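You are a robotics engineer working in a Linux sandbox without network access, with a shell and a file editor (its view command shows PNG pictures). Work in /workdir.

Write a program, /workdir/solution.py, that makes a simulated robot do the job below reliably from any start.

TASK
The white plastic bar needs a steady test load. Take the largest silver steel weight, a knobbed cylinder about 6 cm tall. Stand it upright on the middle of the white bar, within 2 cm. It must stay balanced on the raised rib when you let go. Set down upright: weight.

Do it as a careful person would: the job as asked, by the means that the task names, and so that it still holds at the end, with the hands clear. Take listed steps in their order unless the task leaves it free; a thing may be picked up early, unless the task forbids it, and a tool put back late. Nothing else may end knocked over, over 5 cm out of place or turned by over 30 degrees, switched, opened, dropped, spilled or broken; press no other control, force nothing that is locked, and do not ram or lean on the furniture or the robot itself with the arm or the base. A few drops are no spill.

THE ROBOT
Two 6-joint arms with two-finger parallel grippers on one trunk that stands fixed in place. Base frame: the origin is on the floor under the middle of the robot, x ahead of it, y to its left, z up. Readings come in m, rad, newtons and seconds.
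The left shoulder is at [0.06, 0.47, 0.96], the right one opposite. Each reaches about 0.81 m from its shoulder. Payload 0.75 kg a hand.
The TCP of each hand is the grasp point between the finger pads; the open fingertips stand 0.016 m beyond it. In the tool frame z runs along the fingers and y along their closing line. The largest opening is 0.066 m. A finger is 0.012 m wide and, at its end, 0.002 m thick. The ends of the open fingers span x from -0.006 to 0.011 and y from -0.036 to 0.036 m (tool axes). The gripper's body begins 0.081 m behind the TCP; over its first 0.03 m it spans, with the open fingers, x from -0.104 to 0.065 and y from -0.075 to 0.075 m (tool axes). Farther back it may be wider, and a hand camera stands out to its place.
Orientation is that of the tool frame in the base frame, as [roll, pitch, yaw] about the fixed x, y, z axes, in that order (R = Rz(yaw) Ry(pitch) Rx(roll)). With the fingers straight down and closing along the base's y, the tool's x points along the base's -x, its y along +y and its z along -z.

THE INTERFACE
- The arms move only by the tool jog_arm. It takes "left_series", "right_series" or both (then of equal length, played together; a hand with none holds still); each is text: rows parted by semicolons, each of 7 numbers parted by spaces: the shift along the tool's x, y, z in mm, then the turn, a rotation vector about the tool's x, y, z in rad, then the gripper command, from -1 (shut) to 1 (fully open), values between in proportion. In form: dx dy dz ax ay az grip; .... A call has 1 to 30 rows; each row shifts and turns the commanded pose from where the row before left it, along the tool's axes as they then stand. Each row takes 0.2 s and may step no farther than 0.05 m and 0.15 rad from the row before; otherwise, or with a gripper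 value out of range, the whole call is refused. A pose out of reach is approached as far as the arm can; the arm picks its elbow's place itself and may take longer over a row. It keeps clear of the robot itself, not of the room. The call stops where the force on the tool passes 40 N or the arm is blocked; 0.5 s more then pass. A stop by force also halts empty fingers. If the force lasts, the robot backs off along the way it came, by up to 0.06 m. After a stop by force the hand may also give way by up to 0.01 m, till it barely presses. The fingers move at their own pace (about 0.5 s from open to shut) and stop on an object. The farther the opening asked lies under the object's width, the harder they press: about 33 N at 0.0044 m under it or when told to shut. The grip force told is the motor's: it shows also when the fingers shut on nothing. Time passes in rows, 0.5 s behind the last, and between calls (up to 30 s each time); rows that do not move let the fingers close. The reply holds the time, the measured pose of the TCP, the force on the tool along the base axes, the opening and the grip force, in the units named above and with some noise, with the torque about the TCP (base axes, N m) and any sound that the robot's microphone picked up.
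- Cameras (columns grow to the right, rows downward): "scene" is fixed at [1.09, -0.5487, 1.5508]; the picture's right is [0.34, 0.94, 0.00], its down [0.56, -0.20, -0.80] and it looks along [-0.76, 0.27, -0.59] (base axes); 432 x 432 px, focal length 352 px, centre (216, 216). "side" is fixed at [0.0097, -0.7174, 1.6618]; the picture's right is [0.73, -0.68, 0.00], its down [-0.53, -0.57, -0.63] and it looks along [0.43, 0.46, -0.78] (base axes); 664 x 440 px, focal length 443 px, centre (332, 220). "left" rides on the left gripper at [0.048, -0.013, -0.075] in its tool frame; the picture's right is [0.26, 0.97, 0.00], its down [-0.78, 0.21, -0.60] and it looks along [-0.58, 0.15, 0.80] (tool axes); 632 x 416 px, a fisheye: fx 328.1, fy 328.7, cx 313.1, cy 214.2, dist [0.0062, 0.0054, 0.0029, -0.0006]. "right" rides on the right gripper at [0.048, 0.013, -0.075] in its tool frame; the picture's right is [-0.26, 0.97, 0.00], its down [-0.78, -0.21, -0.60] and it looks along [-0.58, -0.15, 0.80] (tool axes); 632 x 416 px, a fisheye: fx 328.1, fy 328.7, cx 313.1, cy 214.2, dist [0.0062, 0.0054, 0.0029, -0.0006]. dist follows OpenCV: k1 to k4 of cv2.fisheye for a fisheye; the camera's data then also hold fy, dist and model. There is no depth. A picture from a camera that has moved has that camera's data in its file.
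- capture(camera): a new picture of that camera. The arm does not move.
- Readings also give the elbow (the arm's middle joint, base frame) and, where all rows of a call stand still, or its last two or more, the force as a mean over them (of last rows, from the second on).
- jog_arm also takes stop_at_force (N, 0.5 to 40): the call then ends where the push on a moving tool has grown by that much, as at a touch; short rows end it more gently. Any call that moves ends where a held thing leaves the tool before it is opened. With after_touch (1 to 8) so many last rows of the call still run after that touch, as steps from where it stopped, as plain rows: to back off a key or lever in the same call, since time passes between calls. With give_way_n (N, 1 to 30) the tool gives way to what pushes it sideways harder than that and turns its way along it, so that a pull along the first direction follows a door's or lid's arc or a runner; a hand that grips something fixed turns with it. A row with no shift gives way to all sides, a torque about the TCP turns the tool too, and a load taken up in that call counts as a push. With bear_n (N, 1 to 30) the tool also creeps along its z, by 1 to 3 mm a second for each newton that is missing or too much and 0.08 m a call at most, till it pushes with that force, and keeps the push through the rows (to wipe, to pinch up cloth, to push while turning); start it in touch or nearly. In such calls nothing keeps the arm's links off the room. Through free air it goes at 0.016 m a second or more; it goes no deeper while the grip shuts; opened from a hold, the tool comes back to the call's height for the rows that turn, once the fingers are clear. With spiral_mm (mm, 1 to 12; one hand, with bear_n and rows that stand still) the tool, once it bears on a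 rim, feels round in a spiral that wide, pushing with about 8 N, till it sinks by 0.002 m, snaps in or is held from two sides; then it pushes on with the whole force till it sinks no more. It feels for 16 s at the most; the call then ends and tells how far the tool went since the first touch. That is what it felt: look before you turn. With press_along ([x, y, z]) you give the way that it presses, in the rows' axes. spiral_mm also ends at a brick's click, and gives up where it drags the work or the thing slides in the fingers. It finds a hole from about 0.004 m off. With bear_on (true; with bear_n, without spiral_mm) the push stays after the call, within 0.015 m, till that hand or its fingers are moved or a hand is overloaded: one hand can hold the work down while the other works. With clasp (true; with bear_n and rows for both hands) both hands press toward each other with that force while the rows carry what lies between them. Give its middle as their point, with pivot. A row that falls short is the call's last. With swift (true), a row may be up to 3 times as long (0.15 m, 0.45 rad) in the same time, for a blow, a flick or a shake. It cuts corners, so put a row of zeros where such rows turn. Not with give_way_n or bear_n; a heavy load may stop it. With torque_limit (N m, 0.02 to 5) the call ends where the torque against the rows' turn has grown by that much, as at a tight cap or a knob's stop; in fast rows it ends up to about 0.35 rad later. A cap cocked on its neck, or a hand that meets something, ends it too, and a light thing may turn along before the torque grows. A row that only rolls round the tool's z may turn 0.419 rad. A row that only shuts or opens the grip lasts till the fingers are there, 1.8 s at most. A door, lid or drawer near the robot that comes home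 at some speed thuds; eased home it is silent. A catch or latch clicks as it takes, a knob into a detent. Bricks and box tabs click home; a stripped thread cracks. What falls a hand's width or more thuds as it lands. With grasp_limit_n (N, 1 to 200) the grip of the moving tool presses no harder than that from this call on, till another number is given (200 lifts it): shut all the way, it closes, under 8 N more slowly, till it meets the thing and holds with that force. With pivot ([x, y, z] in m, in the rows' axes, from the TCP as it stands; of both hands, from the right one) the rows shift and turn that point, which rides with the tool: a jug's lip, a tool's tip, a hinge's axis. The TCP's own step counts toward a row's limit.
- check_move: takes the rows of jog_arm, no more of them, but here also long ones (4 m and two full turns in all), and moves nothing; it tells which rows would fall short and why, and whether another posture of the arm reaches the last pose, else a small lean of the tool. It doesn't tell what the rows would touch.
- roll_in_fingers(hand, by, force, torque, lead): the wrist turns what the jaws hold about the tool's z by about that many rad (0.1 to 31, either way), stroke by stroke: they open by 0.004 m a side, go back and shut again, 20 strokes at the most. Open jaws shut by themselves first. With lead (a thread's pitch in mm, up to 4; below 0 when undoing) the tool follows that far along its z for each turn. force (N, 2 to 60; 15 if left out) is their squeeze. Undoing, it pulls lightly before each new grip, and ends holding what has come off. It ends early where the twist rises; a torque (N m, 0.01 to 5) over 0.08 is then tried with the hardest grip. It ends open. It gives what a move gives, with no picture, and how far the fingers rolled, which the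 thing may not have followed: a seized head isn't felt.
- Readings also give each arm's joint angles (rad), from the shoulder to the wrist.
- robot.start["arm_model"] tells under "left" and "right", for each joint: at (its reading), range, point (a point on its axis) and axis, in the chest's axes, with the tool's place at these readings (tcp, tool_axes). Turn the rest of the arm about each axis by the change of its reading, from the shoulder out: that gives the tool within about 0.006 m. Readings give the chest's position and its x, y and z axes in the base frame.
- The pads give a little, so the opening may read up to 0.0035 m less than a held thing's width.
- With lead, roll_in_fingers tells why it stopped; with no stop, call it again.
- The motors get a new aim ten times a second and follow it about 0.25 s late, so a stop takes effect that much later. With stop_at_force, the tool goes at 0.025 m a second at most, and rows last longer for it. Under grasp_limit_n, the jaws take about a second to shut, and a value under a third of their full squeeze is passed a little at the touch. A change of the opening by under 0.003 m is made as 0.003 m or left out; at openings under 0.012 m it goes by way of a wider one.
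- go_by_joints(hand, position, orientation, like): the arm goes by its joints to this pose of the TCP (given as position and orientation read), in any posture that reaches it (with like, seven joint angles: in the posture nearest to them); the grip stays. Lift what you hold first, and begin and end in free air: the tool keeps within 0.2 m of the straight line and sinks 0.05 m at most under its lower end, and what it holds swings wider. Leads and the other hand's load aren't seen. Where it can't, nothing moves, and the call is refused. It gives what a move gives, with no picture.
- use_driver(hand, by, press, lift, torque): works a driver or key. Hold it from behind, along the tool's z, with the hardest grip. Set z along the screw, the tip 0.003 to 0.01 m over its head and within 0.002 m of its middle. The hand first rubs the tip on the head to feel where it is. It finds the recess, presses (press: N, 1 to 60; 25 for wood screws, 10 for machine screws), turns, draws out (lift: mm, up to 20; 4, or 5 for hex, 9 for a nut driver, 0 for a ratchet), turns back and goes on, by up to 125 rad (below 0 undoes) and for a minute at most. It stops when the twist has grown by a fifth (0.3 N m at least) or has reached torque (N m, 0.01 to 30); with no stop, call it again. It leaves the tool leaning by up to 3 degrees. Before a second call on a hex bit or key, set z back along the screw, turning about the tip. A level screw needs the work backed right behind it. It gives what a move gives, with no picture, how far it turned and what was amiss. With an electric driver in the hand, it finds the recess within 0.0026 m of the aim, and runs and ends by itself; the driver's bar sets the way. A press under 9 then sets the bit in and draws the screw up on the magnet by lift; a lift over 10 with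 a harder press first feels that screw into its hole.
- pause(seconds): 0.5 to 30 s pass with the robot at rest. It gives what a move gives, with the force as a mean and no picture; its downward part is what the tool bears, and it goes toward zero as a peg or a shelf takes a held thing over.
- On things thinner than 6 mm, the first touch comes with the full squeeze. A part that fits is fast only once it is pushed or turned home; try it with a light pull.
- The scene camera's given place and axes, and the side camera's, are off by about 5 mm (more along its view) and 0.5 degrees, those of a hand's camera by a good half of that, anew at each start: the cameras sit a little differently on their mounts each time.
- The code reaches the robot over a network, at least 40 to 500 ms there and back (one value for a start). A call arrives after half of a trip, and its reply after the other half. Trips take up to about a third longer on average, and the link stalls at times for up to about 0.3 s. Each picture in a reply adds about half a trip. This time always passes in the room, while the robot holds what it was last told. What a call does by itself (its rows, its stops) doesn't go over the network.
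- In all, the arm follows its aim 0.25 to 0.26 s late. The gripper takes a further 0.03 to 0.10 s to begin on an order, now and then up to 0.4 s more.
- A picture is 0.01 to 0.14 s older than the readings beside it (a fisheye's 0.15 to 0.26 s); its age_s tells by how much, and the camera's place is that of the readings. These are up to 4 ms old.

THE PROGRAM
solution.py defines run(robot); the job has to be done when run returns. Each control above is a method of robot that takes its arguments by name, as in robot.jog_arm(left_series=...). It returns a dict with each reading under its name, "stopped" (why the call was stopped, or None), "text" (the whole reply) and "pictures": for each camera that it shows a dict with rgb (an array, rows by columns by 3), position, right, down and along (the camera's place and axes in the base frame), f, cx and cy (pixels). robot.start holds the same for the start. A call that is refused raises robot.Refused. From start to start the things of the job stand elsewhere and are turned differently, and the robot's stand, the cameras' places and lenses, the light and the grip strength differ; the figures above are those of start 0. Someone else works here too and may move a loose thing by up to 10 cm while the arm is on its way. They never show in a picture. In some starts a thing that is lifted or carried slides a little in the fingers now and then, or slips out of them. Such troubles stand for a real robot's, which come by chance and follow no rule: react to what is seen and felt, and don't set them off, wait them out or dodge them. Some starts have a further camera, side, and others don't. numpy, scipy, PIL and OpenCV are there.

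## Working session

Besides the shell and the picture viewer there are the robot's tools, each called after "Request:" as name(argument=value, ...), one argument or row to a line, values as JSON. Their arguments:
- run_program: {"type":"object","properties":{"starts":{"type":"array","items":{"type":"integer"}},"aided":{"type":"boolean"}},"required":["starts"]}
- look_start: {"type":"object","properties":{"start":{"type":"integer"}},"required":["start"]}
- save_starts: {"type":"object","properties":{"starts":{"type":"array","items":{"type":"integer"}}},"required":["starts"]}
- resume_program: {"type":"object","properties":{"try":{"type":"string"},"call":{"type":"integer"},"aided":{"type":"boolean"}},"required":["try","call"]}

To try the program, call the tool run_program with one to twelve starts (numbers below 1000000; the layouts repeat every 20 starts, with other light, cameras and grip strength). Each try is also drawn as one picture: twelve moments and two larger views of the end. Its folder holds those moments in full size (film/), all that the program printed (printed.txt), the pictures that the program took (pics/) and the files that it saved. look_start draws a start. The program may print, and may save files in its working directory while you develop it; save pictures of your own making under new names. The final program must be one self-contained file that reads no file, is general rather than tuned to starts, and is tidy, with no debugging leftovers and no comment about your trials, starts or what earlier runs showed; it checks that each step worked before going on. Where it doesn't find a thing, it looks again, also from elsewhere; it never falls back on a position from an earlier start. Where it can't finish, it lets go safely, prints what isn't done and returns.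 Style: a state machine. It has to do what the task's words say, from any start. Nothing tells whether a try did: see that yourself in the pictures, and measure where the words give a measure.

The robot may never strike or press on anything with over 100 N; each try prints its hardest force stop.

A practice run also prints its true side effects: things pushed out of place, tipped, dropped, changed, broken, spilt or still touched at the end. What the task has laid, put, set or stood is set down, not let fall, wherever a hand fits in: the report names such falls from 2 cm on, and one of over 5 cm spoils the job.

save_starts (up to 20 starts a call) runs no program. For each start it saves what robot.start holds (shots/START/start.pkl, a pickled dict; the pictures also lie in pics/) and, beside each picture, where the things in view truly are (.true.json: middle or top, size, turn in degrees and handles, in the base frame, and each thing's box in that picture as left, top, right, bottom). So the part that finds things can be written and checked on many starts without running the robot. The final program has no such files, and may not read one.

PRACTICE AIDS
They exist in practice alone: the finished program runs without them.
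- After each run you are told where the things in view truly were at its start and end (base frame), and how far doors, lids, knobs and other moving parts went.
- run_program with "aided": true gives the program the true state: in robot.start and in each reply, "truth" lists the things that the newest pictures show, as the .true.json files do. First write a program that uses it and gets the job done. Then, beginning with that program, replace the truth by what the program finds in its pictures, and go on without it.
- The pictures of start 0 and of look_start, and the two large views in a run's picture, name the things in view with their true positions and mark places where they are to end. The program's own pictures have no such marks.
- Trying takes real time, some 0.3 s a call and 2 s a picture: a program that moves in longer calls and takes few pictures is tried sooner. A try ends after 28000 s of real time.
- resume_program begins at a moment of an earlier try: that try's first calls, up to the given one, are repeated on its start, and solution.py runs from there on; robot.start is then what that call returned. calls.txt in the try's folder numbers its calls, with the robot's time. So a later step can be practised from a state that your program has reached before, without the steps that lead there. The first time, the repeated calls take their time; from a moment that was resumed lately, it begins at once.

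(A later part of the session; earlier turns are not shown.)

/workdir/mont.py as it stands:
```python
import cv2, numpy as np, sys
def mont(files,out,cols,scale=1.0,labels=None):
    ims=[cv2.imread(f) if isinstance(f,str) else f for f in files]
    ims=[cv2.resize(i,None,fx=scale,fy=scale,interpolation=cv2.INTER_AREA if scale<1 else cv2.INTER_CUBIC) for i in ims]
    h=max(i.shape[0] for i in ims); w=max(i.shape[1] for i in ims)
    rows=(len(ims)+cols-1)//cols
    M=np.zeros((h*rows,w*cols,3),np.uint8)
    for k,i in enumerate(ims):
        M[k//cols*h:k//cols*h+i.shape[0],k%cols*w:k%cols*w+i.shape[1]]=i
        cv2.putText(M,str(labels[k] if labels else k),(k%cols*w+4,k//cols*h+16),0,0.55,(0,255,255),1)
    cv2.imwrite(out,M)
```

View /workdir/v/scene.png

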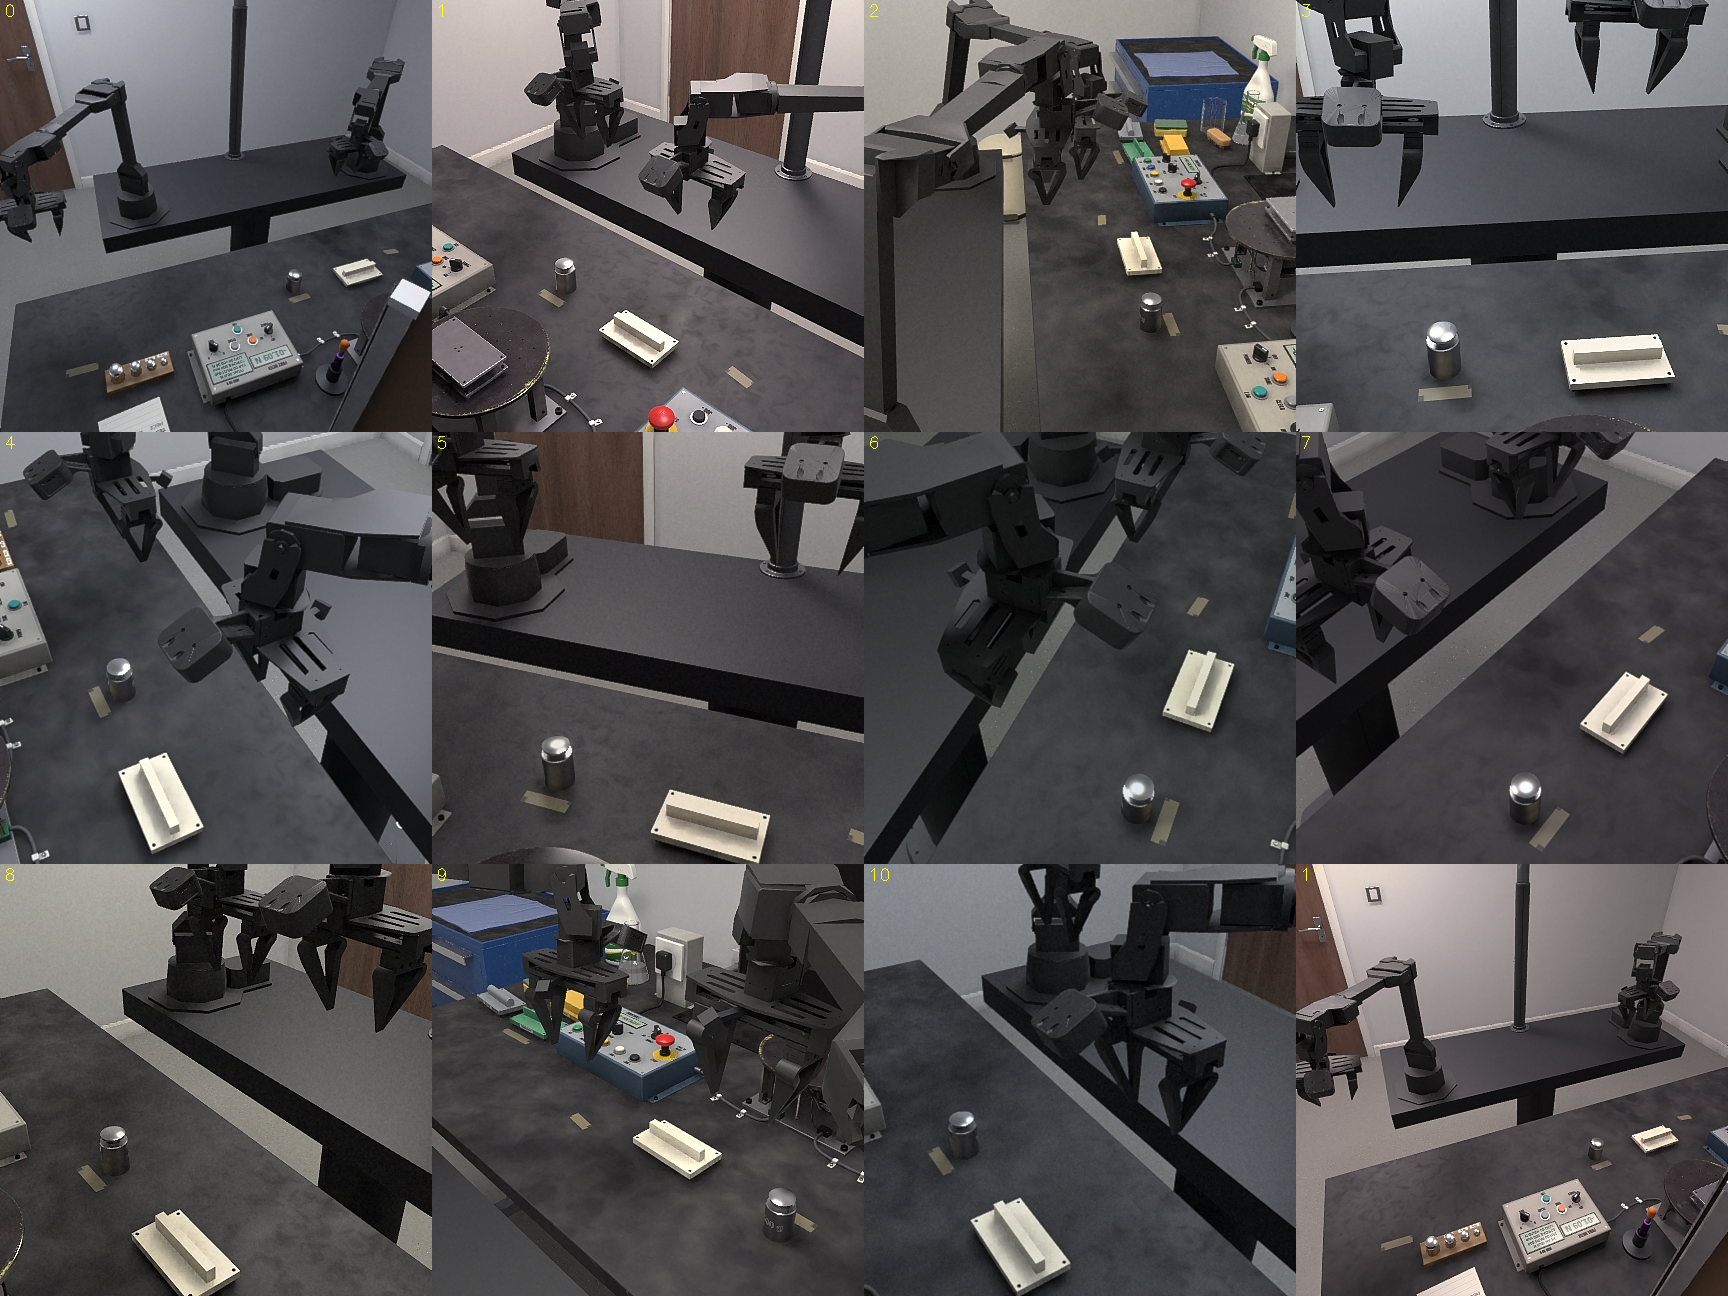

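View /workdir/v/side.png

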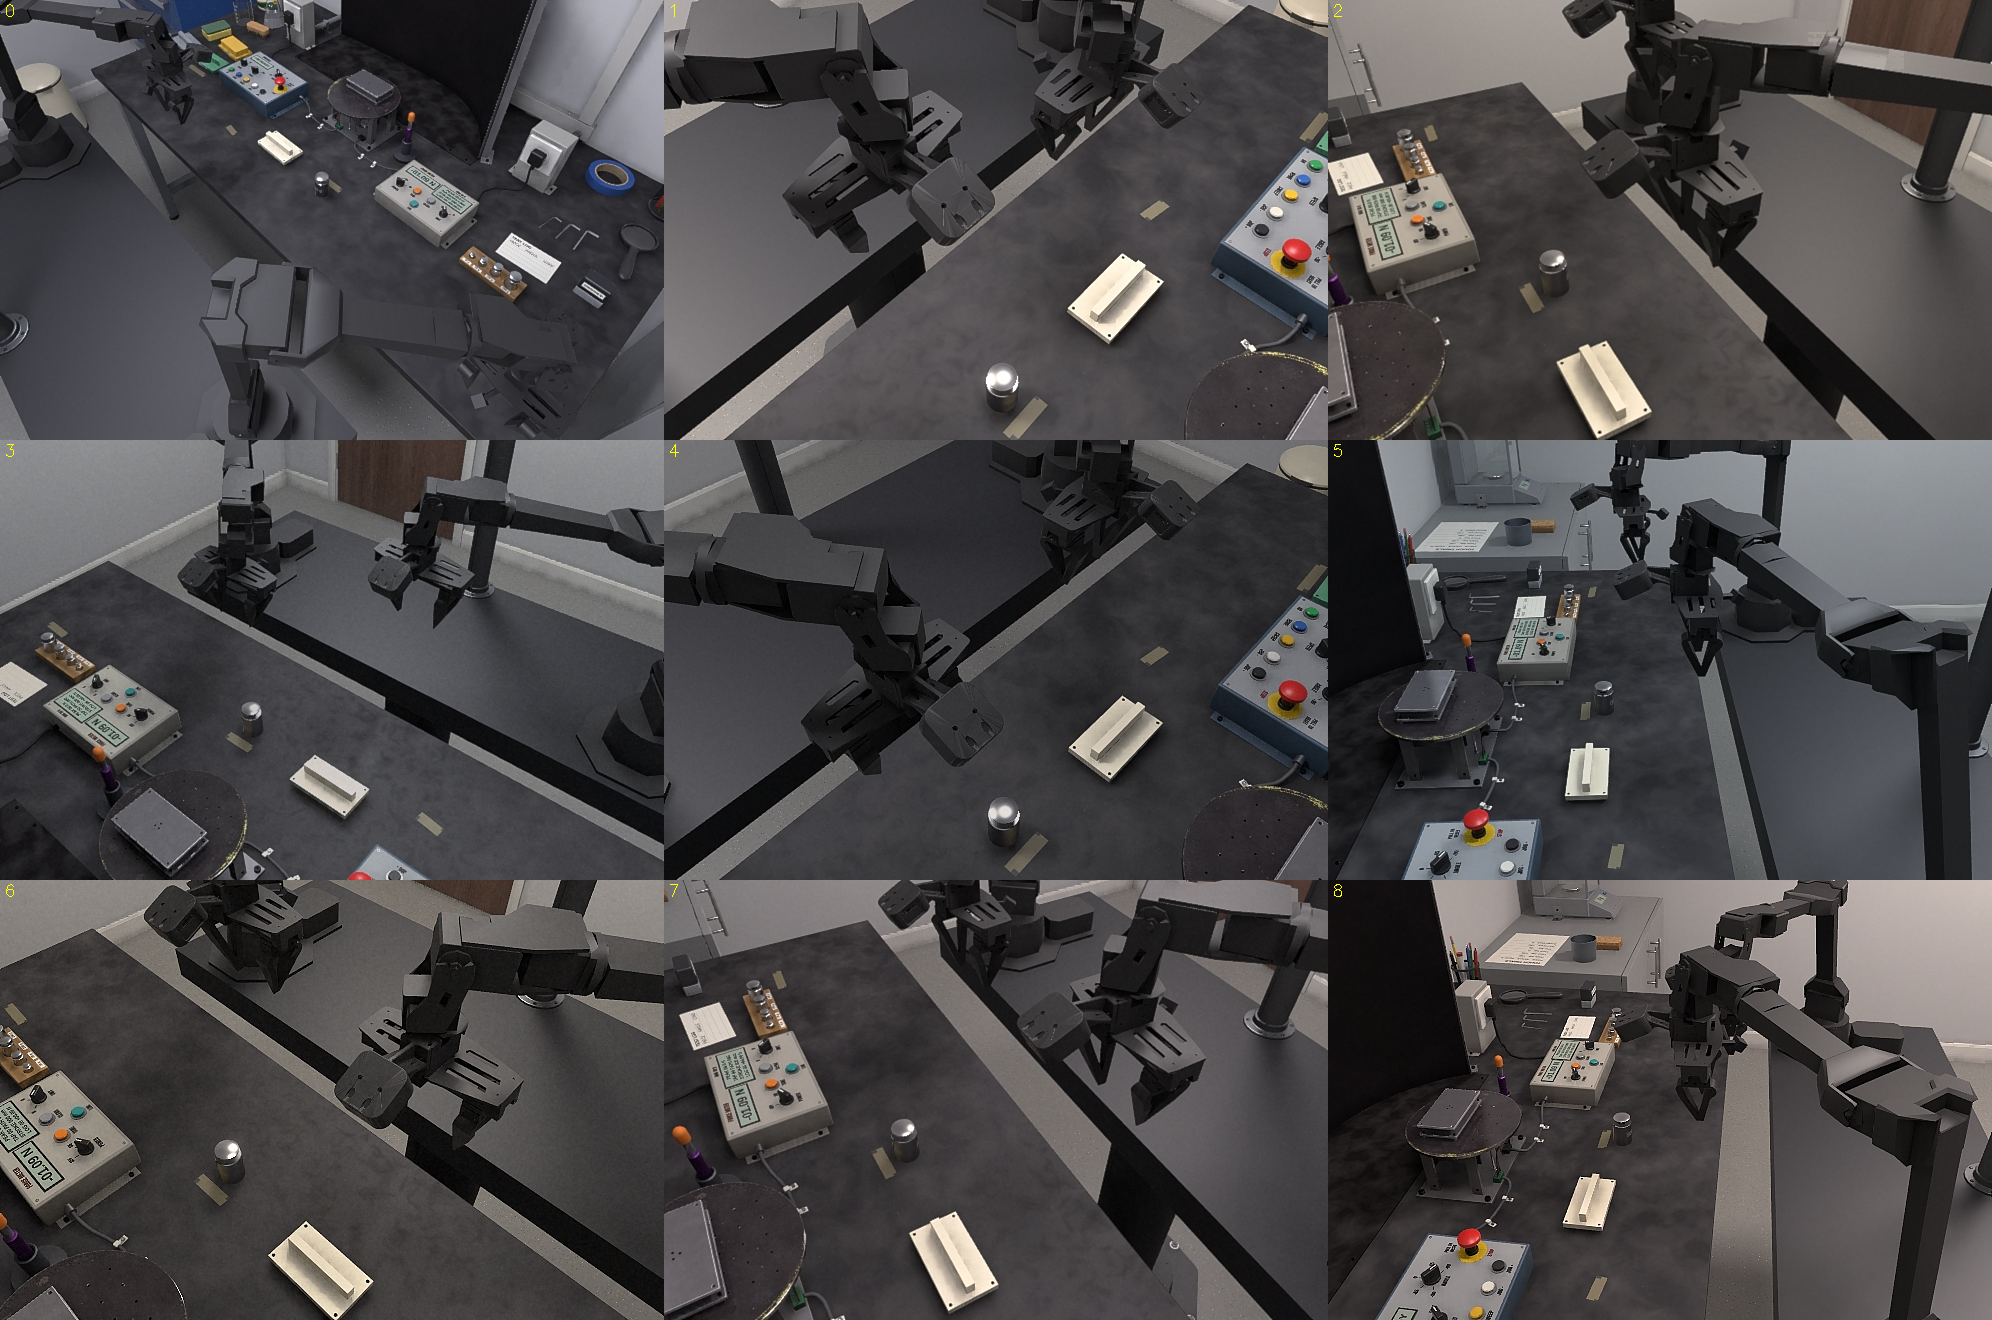

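View /workdir/v/right.png

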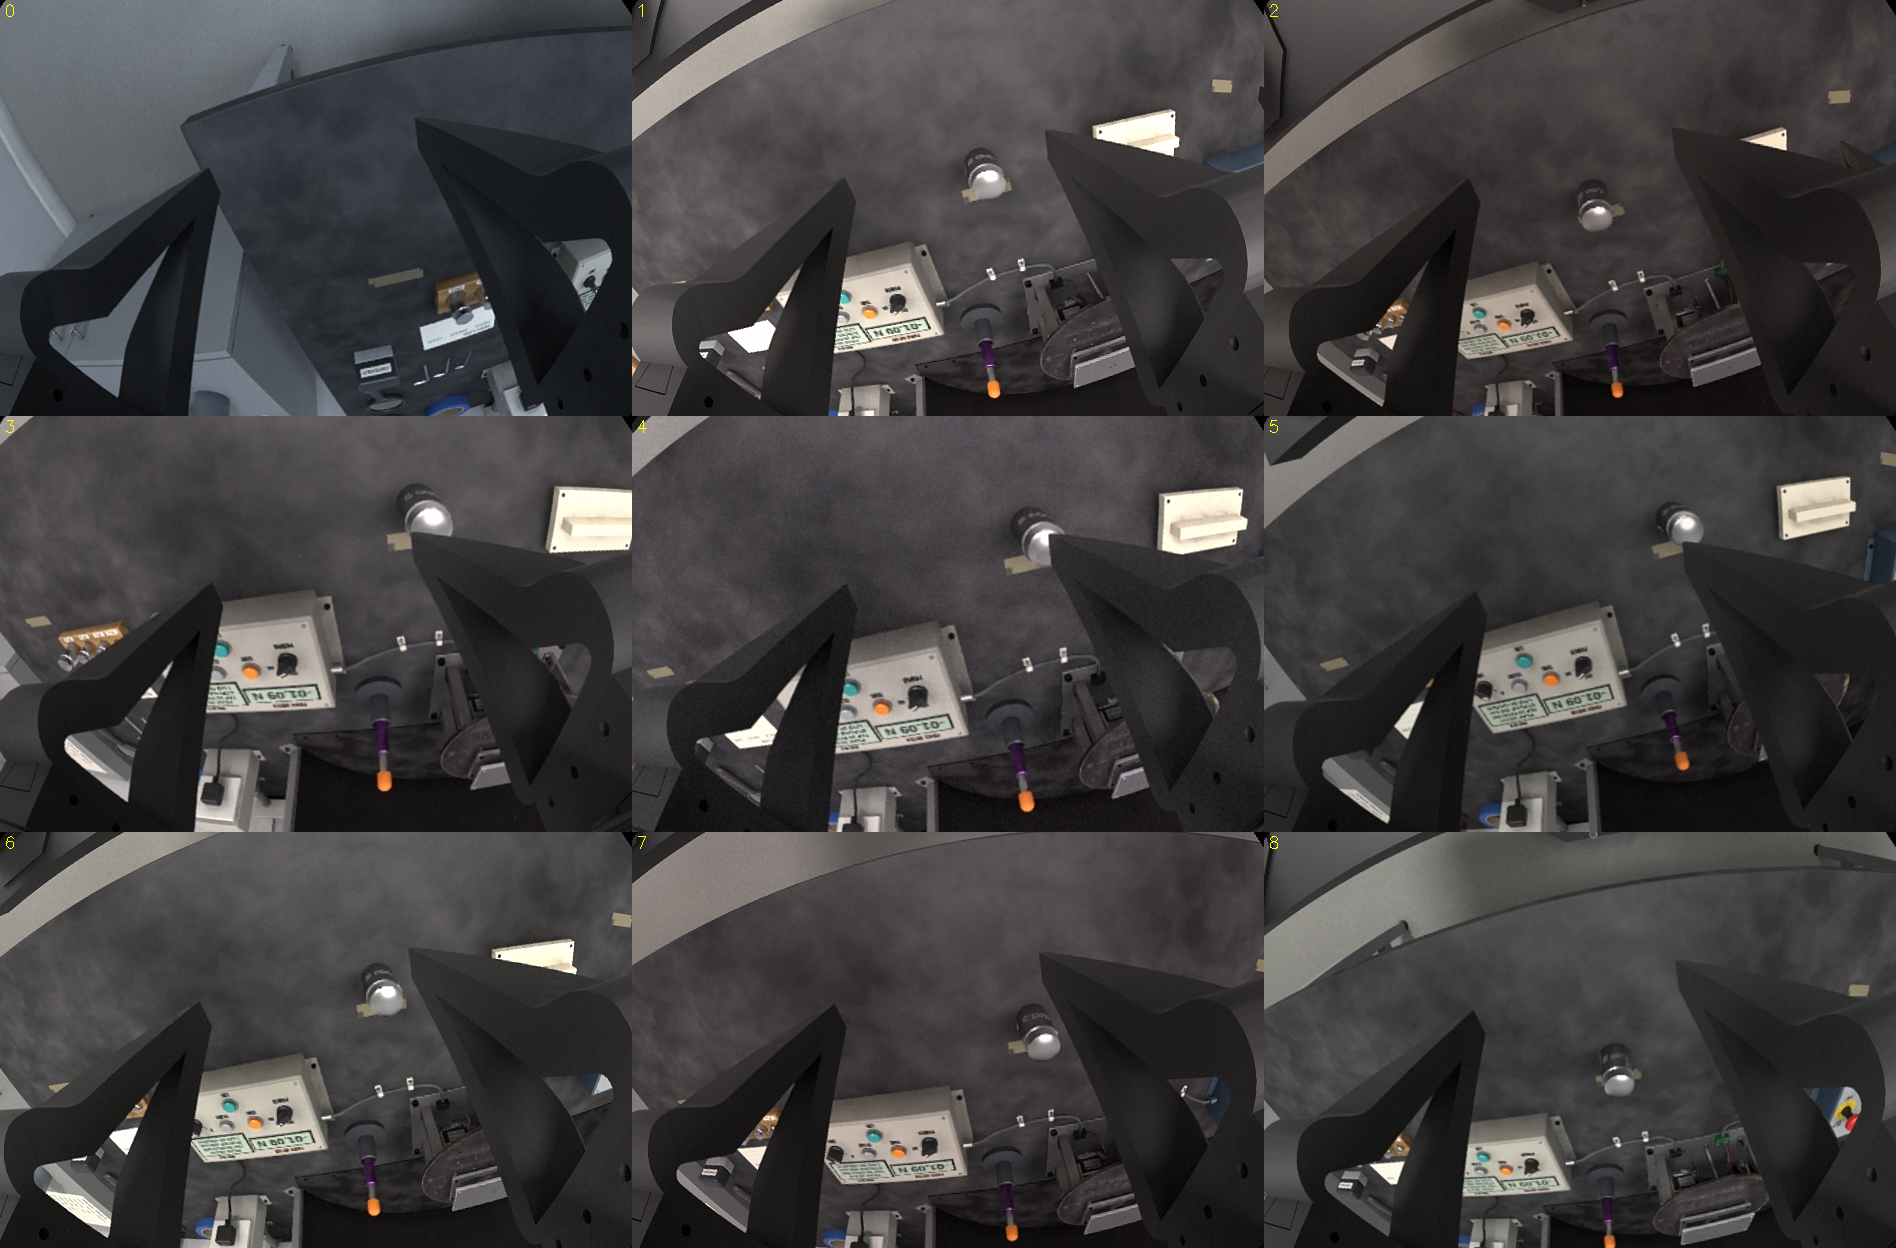

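```bash
cd /workdir; cat > b.py <<'E'
from mont import *
import json
cw=[];cb=[];lw=[];lb=[]
for s in [1,2,3,5,8,9]:
  for c in ['scene','side']:
    im=cv2.imread(f'shots/{s}/pics/000_{c}.png')
    for t in json.load(open(f'shots/{s}/pics/000_{c}.true.json'))['things']:
        if 'box' not in t: continue
        l,tp,r,b=t['box']; cx,cy=(l+r)//2,(tp+b)//2
        if t['name']=='500 g test weight':
            cw.append(cv2.getRectSubPix(im,(70,70),(cx,cy))); lw.append(f'{s}{c}')
        if t['name']=='white bar':
            cb.append(cv2.getRectSubPix(im,(130,110),(cx,cy))); lb.append(f'{s}{c}')
mont(cw,'v/w.png',4,5,lw); mont(cb,'v/b.png',4,3,lb)
E
python3 b.py
```

```text
(no output)
```

View /workdir/v/w.png

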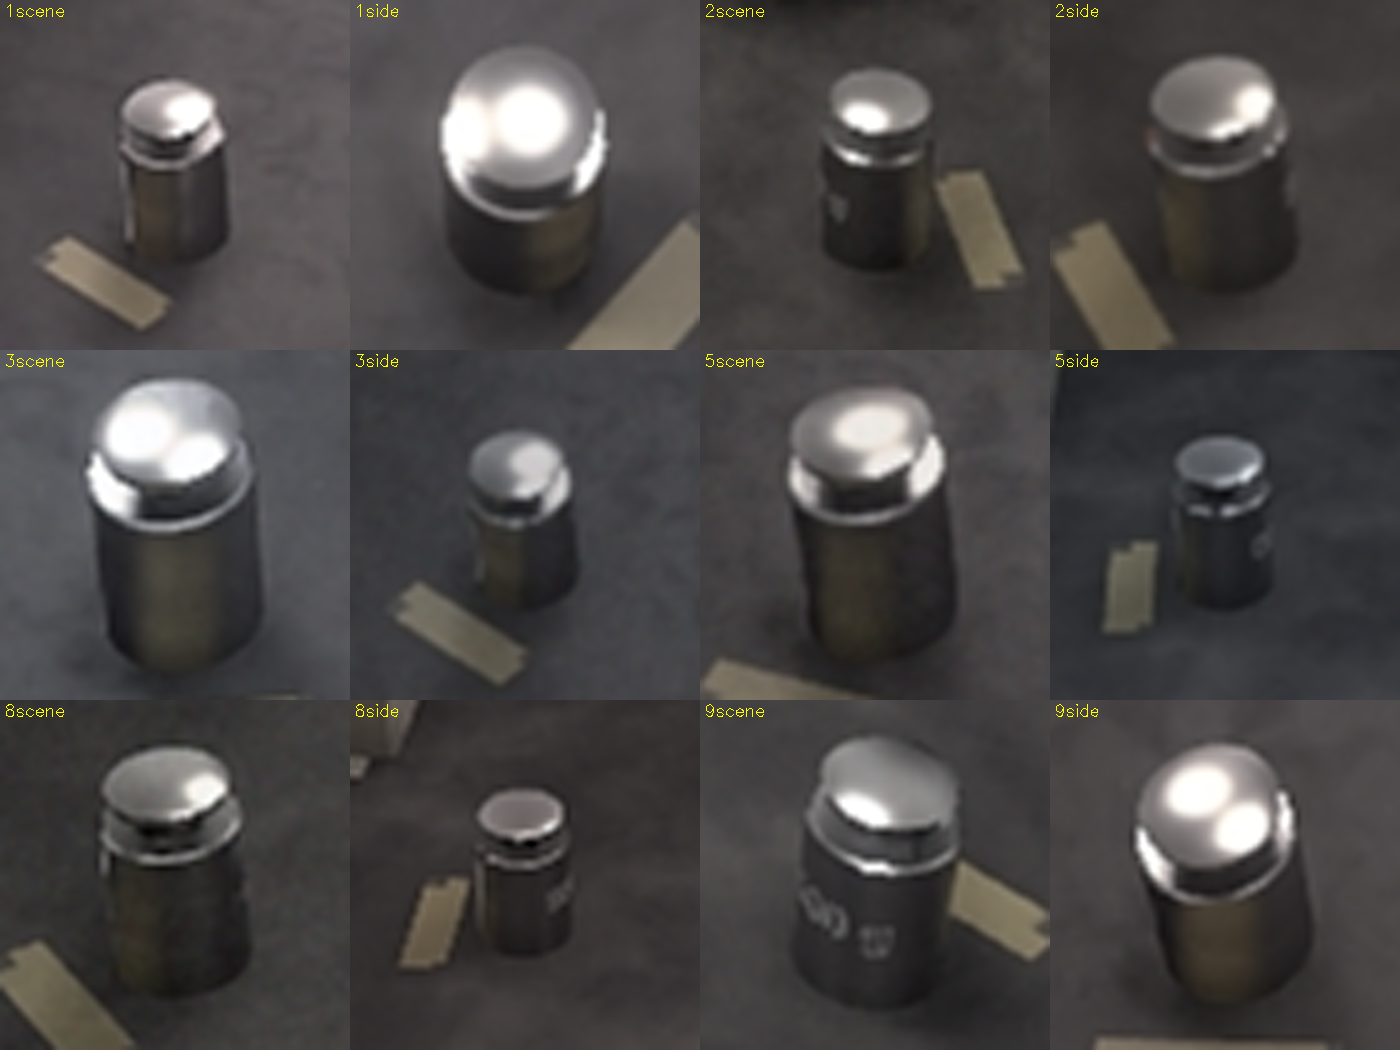

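View /workdir/v/b.png

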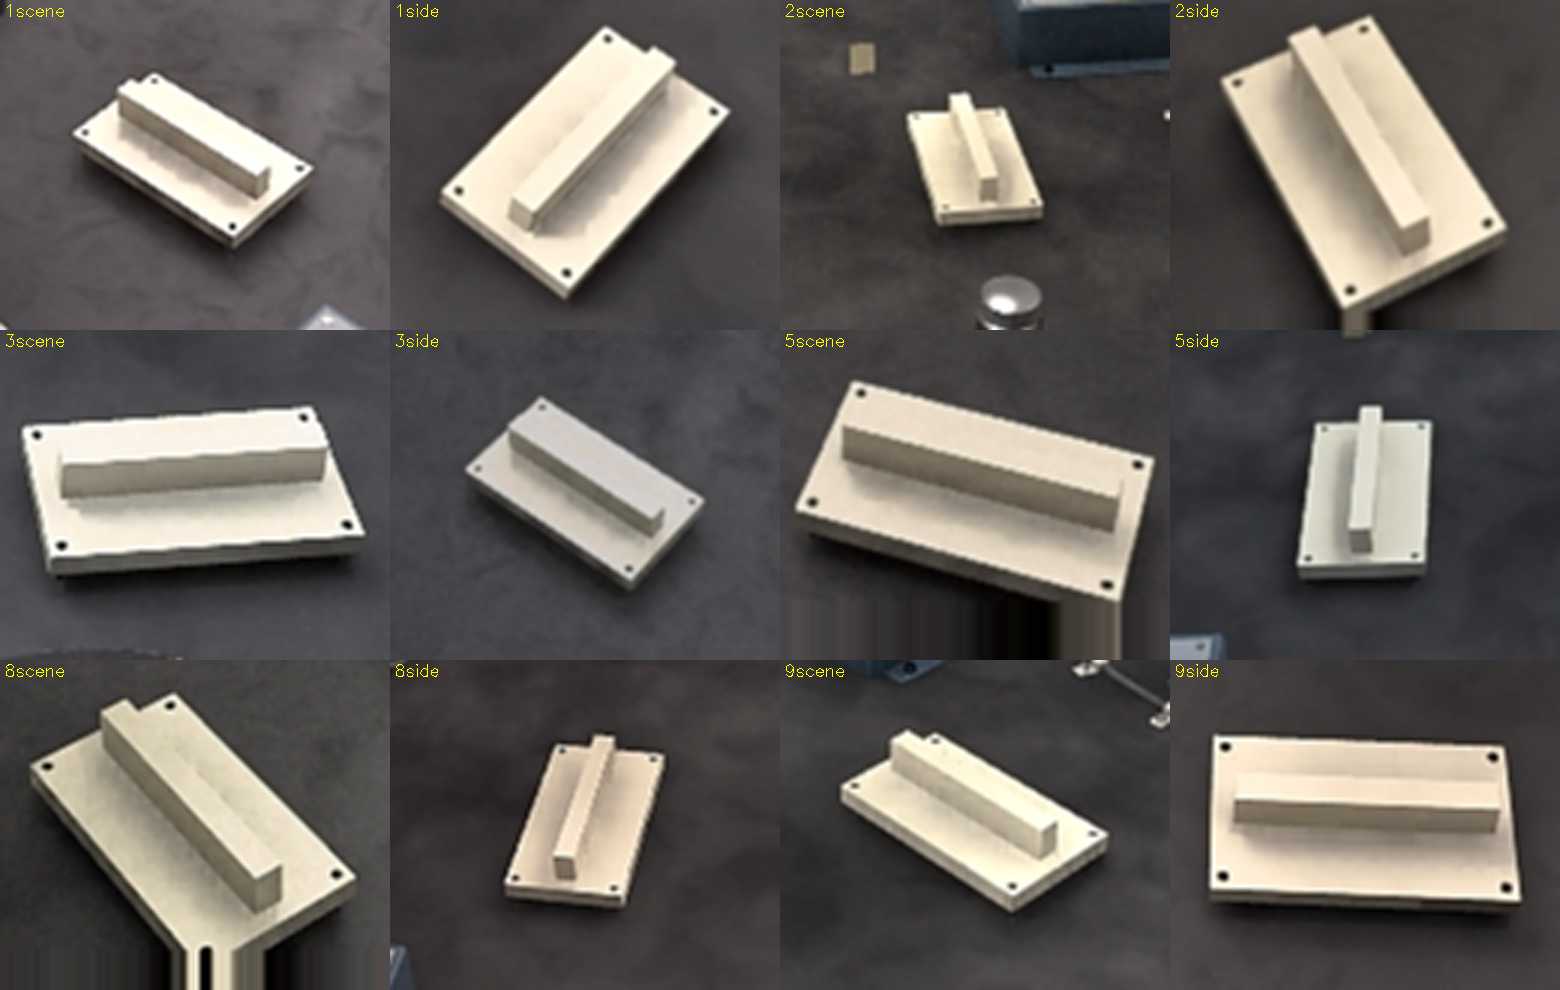

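Request:
save_starts(
  starts=[20,21,22,23,24,25,26,27,28,29,30,31,32,33,34,35,36,37,38,39],
)

```text
shots/20: start.pkl, pics/000_scene.true.json, pics/000_right.true.json, pics/000_left.true.json, pics/000_side.true.json
shots/21: start.pkl, pics/000_scene.true.json, pics/000_right.true.json, pics/000_left.true.json, pics/000_side.true.json
shots/22: start.pkl, pics/000_scene.true.json, pics/000_right.true.json, pics/000_left.true.json, pics/000_side.true.json
shots/23: start.pkl, pics/000_scene.true.json, pics/000_right.true.json, pics/000_left.true.json, pics/000_side.true.json
shots/24: start.pkl, pics/000_scene.true.json, pics/000_right.true.json, pics/000_left.true.json, pics/000_side.true.json
shots/25: start.pkl, pics/000_scene.true.json, pics/000_right.true.json, pics/000_left.true.json, pics/000_side.true.json
shots/26: start.pkl, pics/000_scene.true.json, pics/000_right.true.json, pics/000_left.true.json, pics/000_side.true.json
shots/27: start.pkl, pics/000_scene.true.json, pics/000_right.true.json, pics/000_left.true.json, pics/000_side.true.json
shots/28: start.pkl, pics/000_scene.true.json, pics/000_right.true.json, pics/000_left.true.json, pics/000_side.true.json
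shots/29: start.pkl, pics/000_scene.true.json, pics/000_right.true.json, pics/000_left.true.json, pics/000_side.true.json
shots/30: start.pkl, pics/000_scene.true.json, pics/000_right.true.json, pics/000_left.true.json, pics/000_side.true.json
shots/31: start.pkl, pics/000_scene.true.json, pics/000_right.true.json, pics/000_left.true.json, pics/000_side.true.json
shots/32: start.pkl, pics/000_scene.true.json, pics/000_right.true.json, pics/000_left.true.json, pics/000_side.true.json
shots/33: start.pkl, pics/000_scene.true.json, pics/000_right.true.json, pics/000_left.true.json, pics/000_side.true.json
shots/34: start.pkl, pics/000_scene.true.json, pics/000_right.true.json, pics/000_left.true.json, pics/000_side.true.json
shots/35: start.pkl, pics/000_scene.true.json, pics/000_right.true.json, pics/000_left.true.json, pics/000_side.true.json
shots/36: start.pkl, pics/000_scene.true.json, pics/000_right.true.json, pics/000_left.true.json, pics/000_side.true.json
shots/37: start.pkl, pics/000_scene.true.json, pics/000_right.true.json, pics/000_left.true.json, pics/000_side.true.json
shots/38: start.pkl, pics/000_scene.true.json, pics/000_right.true.json, pics/000_left.true.json, pics/000_side.true.json
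shots/39: start.pkl, pics/000_scene.true.json, pics/000_right.true.json, pics/000_left.true.json, pics/000_side.true.json
```

```bash
cd /workdir; python3 - <<'E'
import pickle, json, glob, numpy as np
for s in range(20,40):
    st=pickle.load(open(f'shots/{s}/start.pkl','rb'))
    th={t['name']:t for t in json.load(open(f'shots/{s}/pics/000_scene.true.json'))['things']}
    w=np.array(th['500 g test weight']['centre']);b=np.array(th['white bar']['centre'])
    d=lambda p,y:round(float(np.hypot(p[0]-.06,p[1]-y)),3)
    print(s,list(st['pictures']),w[:2],b[:2],th['white bar']['yaw'],'R',d(w,-.47),d(b,-.47),'L',d(w,.47),d(b,.47),st['arm_model']['left']['point'][1], st['pictures']['right']['f'],st['pictures']['right']['rgb'].shape)
E
cat > solution.py <<'E'
import numpy as np, pickle
from scipy.spatial.transform import Rotation as Rot
LOG=[]
def orient(az,tilt):
    z=np.array([np.sin(tilt)*np.cos(az),np.sin(tilt)*np.sin(az),-np.cos(tilt)]); y=np.array([-np.sin(az),np.cos(az),0])
    return np.c_[np.cross(y,z),y,z]
class Arm:
    def __init__(s,robot,h):
        s.r=robot;s.h=h;s.last=robot.start;s.p,s.R=s.meas();s.g=1
        s.sh=np.array([.06,.47 if h=='left' else -.47,.96])
    def meas(s):
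        return np.array(s.last[s.h+'_position']),Rot.from_euler('xyz',s.last[s.h+'_orientation']).as_matrix()
    def move(s,p,R,tag,step=.025,g=None,hold=0,**kw):
        if g is not None: s.g=g
        rv=Rot.from_matrix(s.R.T@R).as_rotvec(); d=p-s.p
        n=int(max(1,np.ceil(np.linalg.norm(d)/step),np.ceil(np.linalg.norm(rv)/.1)))
        rows=[];Rc=s.R
        for i in range(n):
            rows.append(' '.join('%.4f'%v for v in [*(Rc.T@d/n*1000),*(rv/n),s.g]));Rc=Rc@Rot.from_rotvec(rv/n).as_matrix()
        rows+=['0 0 0 0 0 0 %.3f'%s.g]*hold
        s.last=s.r.jog_arm(**{s.h+'_series':';'.join(rows)},**kw)
        s.p,s.R=p.copy(),R
        pm,Rm=s.meas()
        print(tag,'cmd',p.round(4),'err mm',((pm-p)*1000).round(1),'rot',np.degrees(Rot.from_matrix(Rm@R.T).as_rotvec()).round(1),'F',s.last[s.h+'_contact_force'],'w',s.last[s.h+'_grip_width'],s.last[s.h+'_grip_force'],s.last[s.h+'_joint angles'],s.last['stopped'],list(s.last.get('pictures',{})),s.last['clock'])
        LOG.append((tag,s.last))
    def az(s,p): return np.arctan2(p[1]-s.sh[1],p[0]-s.sh[0])
def run(robot):
    T={t['name']:t for t in robot.start['truth']}
    w=np.array(T['500 g test weight']['centre']);b=np.array(T['white bar']['centre'])
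    a=Arm(robot,'right');o=Arm(robot,'left')
    def cap(c,tag):
        r=robot.capture(camera=c);LOG.append((tag,r));return r
    tl=np.radians(42)
    Rw=orient(a.az(w),tl)
    g=np.array([w[0],w[1],.835])
    a.move(g-Rw[:,2]*.10+[0,0,.08],Rw,'high',hold=2)
    print(a.last['text'])
    r=cap('right','high');print(r['text'])
    a.move(a.p,Rw,'still',hold=2)
    a.move(g-Rw[:,2]*.08,Rw,'pre',hold=2);cap('right','pre')
    a.move(g-Rw[:,2]*.04,Rw,'pre2',hold=2);cap('right','pre2')
    a.move(g,Rw,'at',hold=2,step=.01);cap('right','at');cap('side','at')
    a.move(g,Rw,'shut',g=-1,hold=3);cap('right','shut')
    a.move(g+[0,0,.07],Rw,'lift',hold=3,step=.01);cap('right','lift');cap('side','lift')
    Rb=orient(a.az(b),tl)
    t=np.array([b[0],b[1],.835+.037])
    a.move(t+[0,0,.04],Rb,'over',hold=3,step=.015);cap('right','over');cap('side','over');cap('left','over')
    for k in range(8):
        a.move(a.p-[0,0,.005],Rb,'down%d'%k,hold=3);cap('right','down%d'%k)
    cap('side','set');cap('scene','set')
    a.move(a.p,Rb,'open',g=1,hold=3);cap('right','open')
    a.move(a.p-Rb[:,2]*.08,Rb,'back',hold=3,step=.01);cap('right','back')
    pickle.dump(LOG,open('log.pkl','wb'))
E
```

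```text
20 ['scene', 'right', 'left', 'side'] [ 0.53 -0.12] [0.55 0.08] -90.0 R 0.586 0.737 L 0.754 0.626 [0.06, 0.47, 0.0] 328.1 (416, 632, 3)
21 ['scene', 'right', 'left', 'side'] [ 0.43 -0.12] [0.45 0.08] -90.0 R 0.509 0.674 L 0.696 0.552 [0.06, 0.47, 0.0] 328.1 (416, 632, 3)
22 ['scene', 'right', 'left', 'side'] [ 0.43 -0.12] [0.45 0.08] -90.0 R 0.509 0.674 L 0.696 0.552 [0.06, 0.47, 0.0] 328.1 (416, 632, 3)
23 ['scene', 'right', 'left', 'side'] [ 0.43 -0.12] [0.45 0.08] -90.0 R 0.509 0.674 L 0.696 0.552 [0.06, 0.47, 0.0] 328.1 (416, 632, 3)
24 ['scene', 'right', 'left', 'side'] [ 0.43 -0.12] [0.45 0.08] -90.0 R 0.509 0.674 L 0.696 0.552 [0.06, 0.47, 0.0] 328.1 (416, 632, 3)
25 ['scene', 'right', 'left', 'side'] [ 0.43 -0.17] [0.45 0.03] -90.0 R 0.476 0.634 L 0.739 0.588 [0.06, 0.47, 0.0] 328.1 (416, 632, 3)
26 ['scene', 'right', 'left', 'side'] [ 0.43 -0.12] [0.45 0.08] -90.0 R 0.509 0.674 L 0.696 0.552 [0.06, 0.47, 0.0] 328.1 (416, 632, 3)
27 ['scene', 'right', 'left', 'side'] [ 0.48 -0.07] [0.5  0.13] -90.0 R 0.58 0.744 L 0.684 0.556 [0.06, 0.47, 0.0] 328.1 (416, 632, 3)
28 ['scene', 'right', 'left', 'side'] [ 0.48 -0.07] [0.5  0.13] -90.0 R 0.58 0.744 L 0.684 0.556 [0.06, 0.47, 0.0] 328.1 (416, 632, 3)
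29 ['scene', 'right', 'left', 'side'] [ 0.43 -0.12] [0.45 0.08] -90.0 R 0.509 0.674 L 0.696 0.552 [0.06, 0.47, 0.0] 328.1 (416, 632, 3)
30 ['scene', 'right', 'left', 'side'] [ 0.43 -0.12] [0.45 0.08] -90.0 R 0.509 0.674 L 0.696 0.552 [0.06, 0.47, 0.0] 328.1 (416, 632, 3)
31 ['scene', 'right', 'left', 'side'] [ 0.53 -0.07] [0.55 0.13] -90.0 R 0.617 0.775 L 0.716 0.596 [0.06, 0.47, 0.0] 328.1 (416, 632, 3)
32 ['scene', 'right', 'left', 'side'] [ 0.48 -0.12] [0.5  0.08] -90.0 R 0.547 0.704 L 0.724 0.588 [0.06, 0.47, 0.0] 328.1 (416, 632, 3)
33 ['scene', 'right', 'left', 'side'] [ 0.48 -0.07] [0.5  0.13] -90.0 R 0.58 0.744 L 0.684 0.556 [0.06, 0.47, 0.0] 328.1 (416, 632, 3)
34 ['scene', 'right', 'left', 'side'] [ 0.53 -0.22] [ 0.55 -0.02] -90.0 R 0.532 0.665 L 0.835 0.693 [0.06, 0.47, 0.0] 328.1 (416, 632, 3)
35 ['scene', 'right', 'left', 'side'] [ 0.43 -0.07] [0.45 0.13] -90.0 R 0.545 0.716 L 0.655 0.517 [0.06, 0.47, 0.0] 328.1 (416, 632, 3)
36 ['scene', 'right', 'left', 'side'] [ 0.43 -0.07] [0.45 0.13] -90.0 R 0.545 0.716 L 0.655 0.517 [0.06, 0.47, 0.0] 328.1 (416, 632, 3)
37 ['scene', 'right', 'left', 'side'] [ 0.43 -0.12] [0.45 0.08] -90.0 R 0.509 0.674 L 0.696 0.552 [0.06, 0.47, 0.0] 328.1 (416, 632, 3)
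38 ['scene', 'right', 'left', 'side'] [ 0.43 -0.02] [0.45 0.18] -90.0 R 0.583 0.758 L 0.614 0.486 [0.06, 0.47, 0.0] 328.1 (416, 632, 3)
39 ['scene', 'right', 'left', 'side'] [ 0.43 -0.12] [0.45 0.08] -90.0 R 0.509 0.674 L 0.696 0.552 [0.06, 0.47, 0.0] 328.1 (416, 632, 3)
```

Request:
run_program(
  starts=[1],
  aided=true,
)

```text
start 1: the program ran to its end; ended at 37 s after 41 calls; force stops 0; side effects: weight tipped; picture: runs/003_start1/film.png
truly, at the start (base frame, m): 500 g test weight middle [0.43, -0.12, 0.831], turned -90.0 degrees; white bar middle [0.45, 0.08, 0.818], turned -90.0 degrees; plus jog button middle [0.542, 0.273, 0.856], slid to -0.0 (shut 0.0, open 0.004); stop knob middle [0.593, 0.249, 0.879], slid to 0.0 (shut 0.0, open 0.008); minus jog button middle [0.542, 0.313, 0.856], slid to -0.0 (shut 0.0, open 0.004); meter switch middle [0.563, -0.267, 0.857], turned to 60.0 degrees (shut 0.0, open 60.0); sweep button middle [0.542, 0.357, 0.856], slid to -0.0 (shut 0.0, open 0.004); log button middle [0.537, -0.335, 0.852], slid to -0.0 (shut 0.0, open 0.004); tare button middle [0.575, -0.313, 0.852], slid to -0.0 (shut 0.0, open 0.004); angle dial middle [0.631, 0.307, 0.861], turned to 120.0 degrees (shut -120.0, open 120.0); home button middle [0.542, 0.397, 0.856], slid to -0.0 (shut 0.0, open 0.004); turntable middle [0.704, 0.0, 0.909], turned to 90.0 degrees (shut 0.0, open 90.0); clear button middle [0.575, -0.357, 0.852], slid to -0.0 (shut 0.0, open 0.004); speed dial middle [0.589, 0.373, 0.861], turned to 40.0 degrees (shut -40.0, open 40.0); rubber tip middle [0.695, -0.175, 0.937], turned -90.0 degrees; force plate middle [0.722, 0.0, 0.937], slid to -0.0 (shut 0.0, open 0.0)
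truly, at the end (base frame, m): 500 g test weight middle [0.513, 0.137, 0.819], turned 96.0 degrees; white bar middle [0.414, 0.082, 0.818], turned -94.0 degrees; plus jog button middle [0.542, 0.273, 0.856], slid to -0.0 (shut 0.0, open 0.004); stop knob middle [0.593, 0.249, 0.879], slid to 0.0 (shut 0.0, open 0.008); turntable middle [0.704, 0.0, 0.909], turned to 90.0 degrees (shut 0.0, open 90.0); force plate middle [0.722, 0.0, 0.937], slid to -0.0 (shut 0.0, open 0.0); minus jog button middle [0.542, 0.313, 0.856], slid to -0.0 (shut 0.0, open 0.004); meter switch middle [0.563, -0.267, 0.857], turned to 60.0 degrees (shut 0.0, open 60.0); rubber tip middle [0.695, -0.175, 0.937], turned -90.0 degrees; touch probe middle [0.695, -0.175, 0.872], turned -90.0 degrees; angle dial middle [0.631, 0.307, 0.861], turned to 120.0 degrees (shut -120.0, open 120.0); sweep button middle [0.542, 0.357, 0.856], slid to -0.0 (shut 0.0, open 0.004); probe stand middle [0.695, -0.175, 0.827], turned -90.0 degrees; tare button middle [0.575, -0.313, 0.852], slid to -0.0 (shut 0.0, open 0.004); speed dial middle [0.589, 0.373, 0.861], turned to 40.0 degrees (shut -40.0, open 40.0); log button middle [0.537, -0.335, 0.852], slid to -0.0 (shut 0.0, open 0.004)
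truly, parts that move: plus jog button slides from 0 (shut) to 4 (open) mm: -0 at the start, -0 to -0 on the way, -0 at the end; stop knob slides from 0 (shut) to 8 (open) mm: 0 at the start, 0 to 0 on the way, 0 at the end; minus jog button slides from 0 (shut) to 4 (open) mm: -0 at the start, -0 to -0 on the way, -0 at the end; meter switch turns from 0 (shut) to 60 (open) degrees: 60 at the start, 60 to 60 on the way, 60 at the end; sweep button slides from 0 (shut) to 4 (open) mm: -0 at the start, -0 to -0 on the way, -0 at the end; log button slides from 0 (shut) to 4 (open) mm: -0 at the start, -0 to -0 on the way, -0 at the end; tare button slides from 0 (shut) to 4 (open) mm: -0 at the start, -0 to -0 on the way, -0 at the end; angle dial turns from -120 (shut) to 120 (open) degrees: 120 at the start, 120 to 120 on the way, 120 at the end
[ 0.   0.2 -0.1] F [-8.8, -9.4, 4.3] w 0.066 0.0 [0.759, 0.279, 0.0, 2.103, -0.002, 0.028, 0.003] None [] 7.8
at cmd [ 0.43  -0.12   0.835] err mm [-2.1 -0.9  2.7] rot [ 0.1  0.2 -0.1] F [-9.0, -9.0, 6.1] w 0.066 0.0 [0.759, 0.412, 0.0, 2.005, 0.007, -0.005, -0.002] None [] 9.8
shut cmd [ 0.43  -0.12   0.835] err mm [-2.4  0.8  3.6] rot [ 0.1 -0.1  0.2] F [-11.0, -9.1, 4.6] w 0.038 33.2 [0.763, 0.414, 0.0, 2.002, -0.005, -0.005, 0.005] None [] 11.7
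lift cmd [ 0.43  -0.12   0.905] err mm [ -6.6  -3.1 -24.6] rot [-2.   2.4  0.3] F [1.2, 0.5, -17.0] w 0.0377 31.8 [0.761, 0.305, 0.0, 1.962, 0.019, 0.195, -0.019] None [] 14.6
over cmd [0.45  0.08  0.912] err mm [-2.2 -2.5 -8.9] rot [-0.8  0.7 -0.2] F [-16.5, -23.9, -5.7] w 0.0377 31.9 [0.955, 0.766, 0.0, 1.077, -0.003, 0.585, 0.007] None [] 18.9
down0 cmd [0.45  0.08  0.907] err mm [-2.2 -2.4 -7.1] rot [-0.8  0.7 -0.2] F [-7.2, -11.6, -1.2] w 0.0377 31.5 [0.955, 0.773, 0.0, 1.077, -0.003, 0.581, 0.007] None [] 20.7
down1 cmd [0.45  0.08  0.902] err mm [-1.5 -1.5 -6.7] rot [-0.8  0.6 -0.2] F [-4.8, -7.7, 0.2] w 0.0377 31.7 [0.955, 0.782, 0.0, 1.075, -0.003, 0.571, 0.007] None [] 22.2
down2 cmd [0.45  0.08  0.897] err mm [-0.9 -0.5 -3.8] rot [-0.5  0.4 -0.2] F [2.5, 2.6, 2.4] w 0.0377 31.9 [0.955, 0.785, 0.0, 1.079, -0.005, 0.557, 0.007] None [] 23.7
down3 cmd [0.45  0.08  0.892] err mm [-0.9 -0.3 -3.4] rot [-0.5  0.5 -0.2] F [1.1, 0.9, 1.8] w 0.0377 31.9 [0.955, 0.791, 0.0, 1.084, -0.005, 0.546, 0.007] None [] 25.3
down4 cmd [0.45  0.08  0.887] err mm [-1.1 -0.5 -2.9] rot [-0.5  0.4 -0.2] F [1.2, 3.0, 1.9] w 0.0377 31.6 [0.955, 0.796, 0.0, 1.091, -0.003, 0.534, 0.005] None [] 26.8
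down5 cmd [0.45  0.08  0.882] err mm [-0.9 -0.5 -3.1] rot [-0.6  0.4 -0.1] F [1.0, 0.4, 1.0] w 0.0377 31.8 [0.955, 0.805, 0.0, 1.093, -0.003, 0.525, 0.005] None [] 28.3
down6 cmd [0.45  0.08  0.877] err mm [-0.9 -0.4 -3.1] rot [-0.5  0.3 -0.2] F [2.5, 3.7, 2.9] w 0.0377 31.7 [0.955, 0.81, 0.0, 1.1, -0.003, 0.51, 0.005] None [] 29.9
down7 cmd [0.45  0.08  0.872] err mm [-0.5  0.3  2. ] rot [-0.2  0.2 -0.2] F [1.9, 2.9, 2.6] w 0.0377 31.2 [0.955, 0.812, 0.0, 1.103, -0.003, 0.499, 0.005] None [] 31.4
open cmd [0.45  0.08  0.872] err mm [ 0.4 -0.3  1.5] rot [-0.2  0.2 -0.2] F [-3.2, -6.0, 3.3] w 0.0658 0.0 [0.955, 0.812, 0.0, 1.101, -0.003, 0.499, 0.005] None [] 33.4
back cmd [0.419  0.0363 0.9315] err mm [ -0.8   0.7 -17.8] rot [-1.4  0.9  0.3] F [11.8, 19.9, -4.4] w 0.0658 0.1 [0.955, 0.576, 0.0, 1.381, 0.003, 0.48, -0.007] None [] 36.5
```

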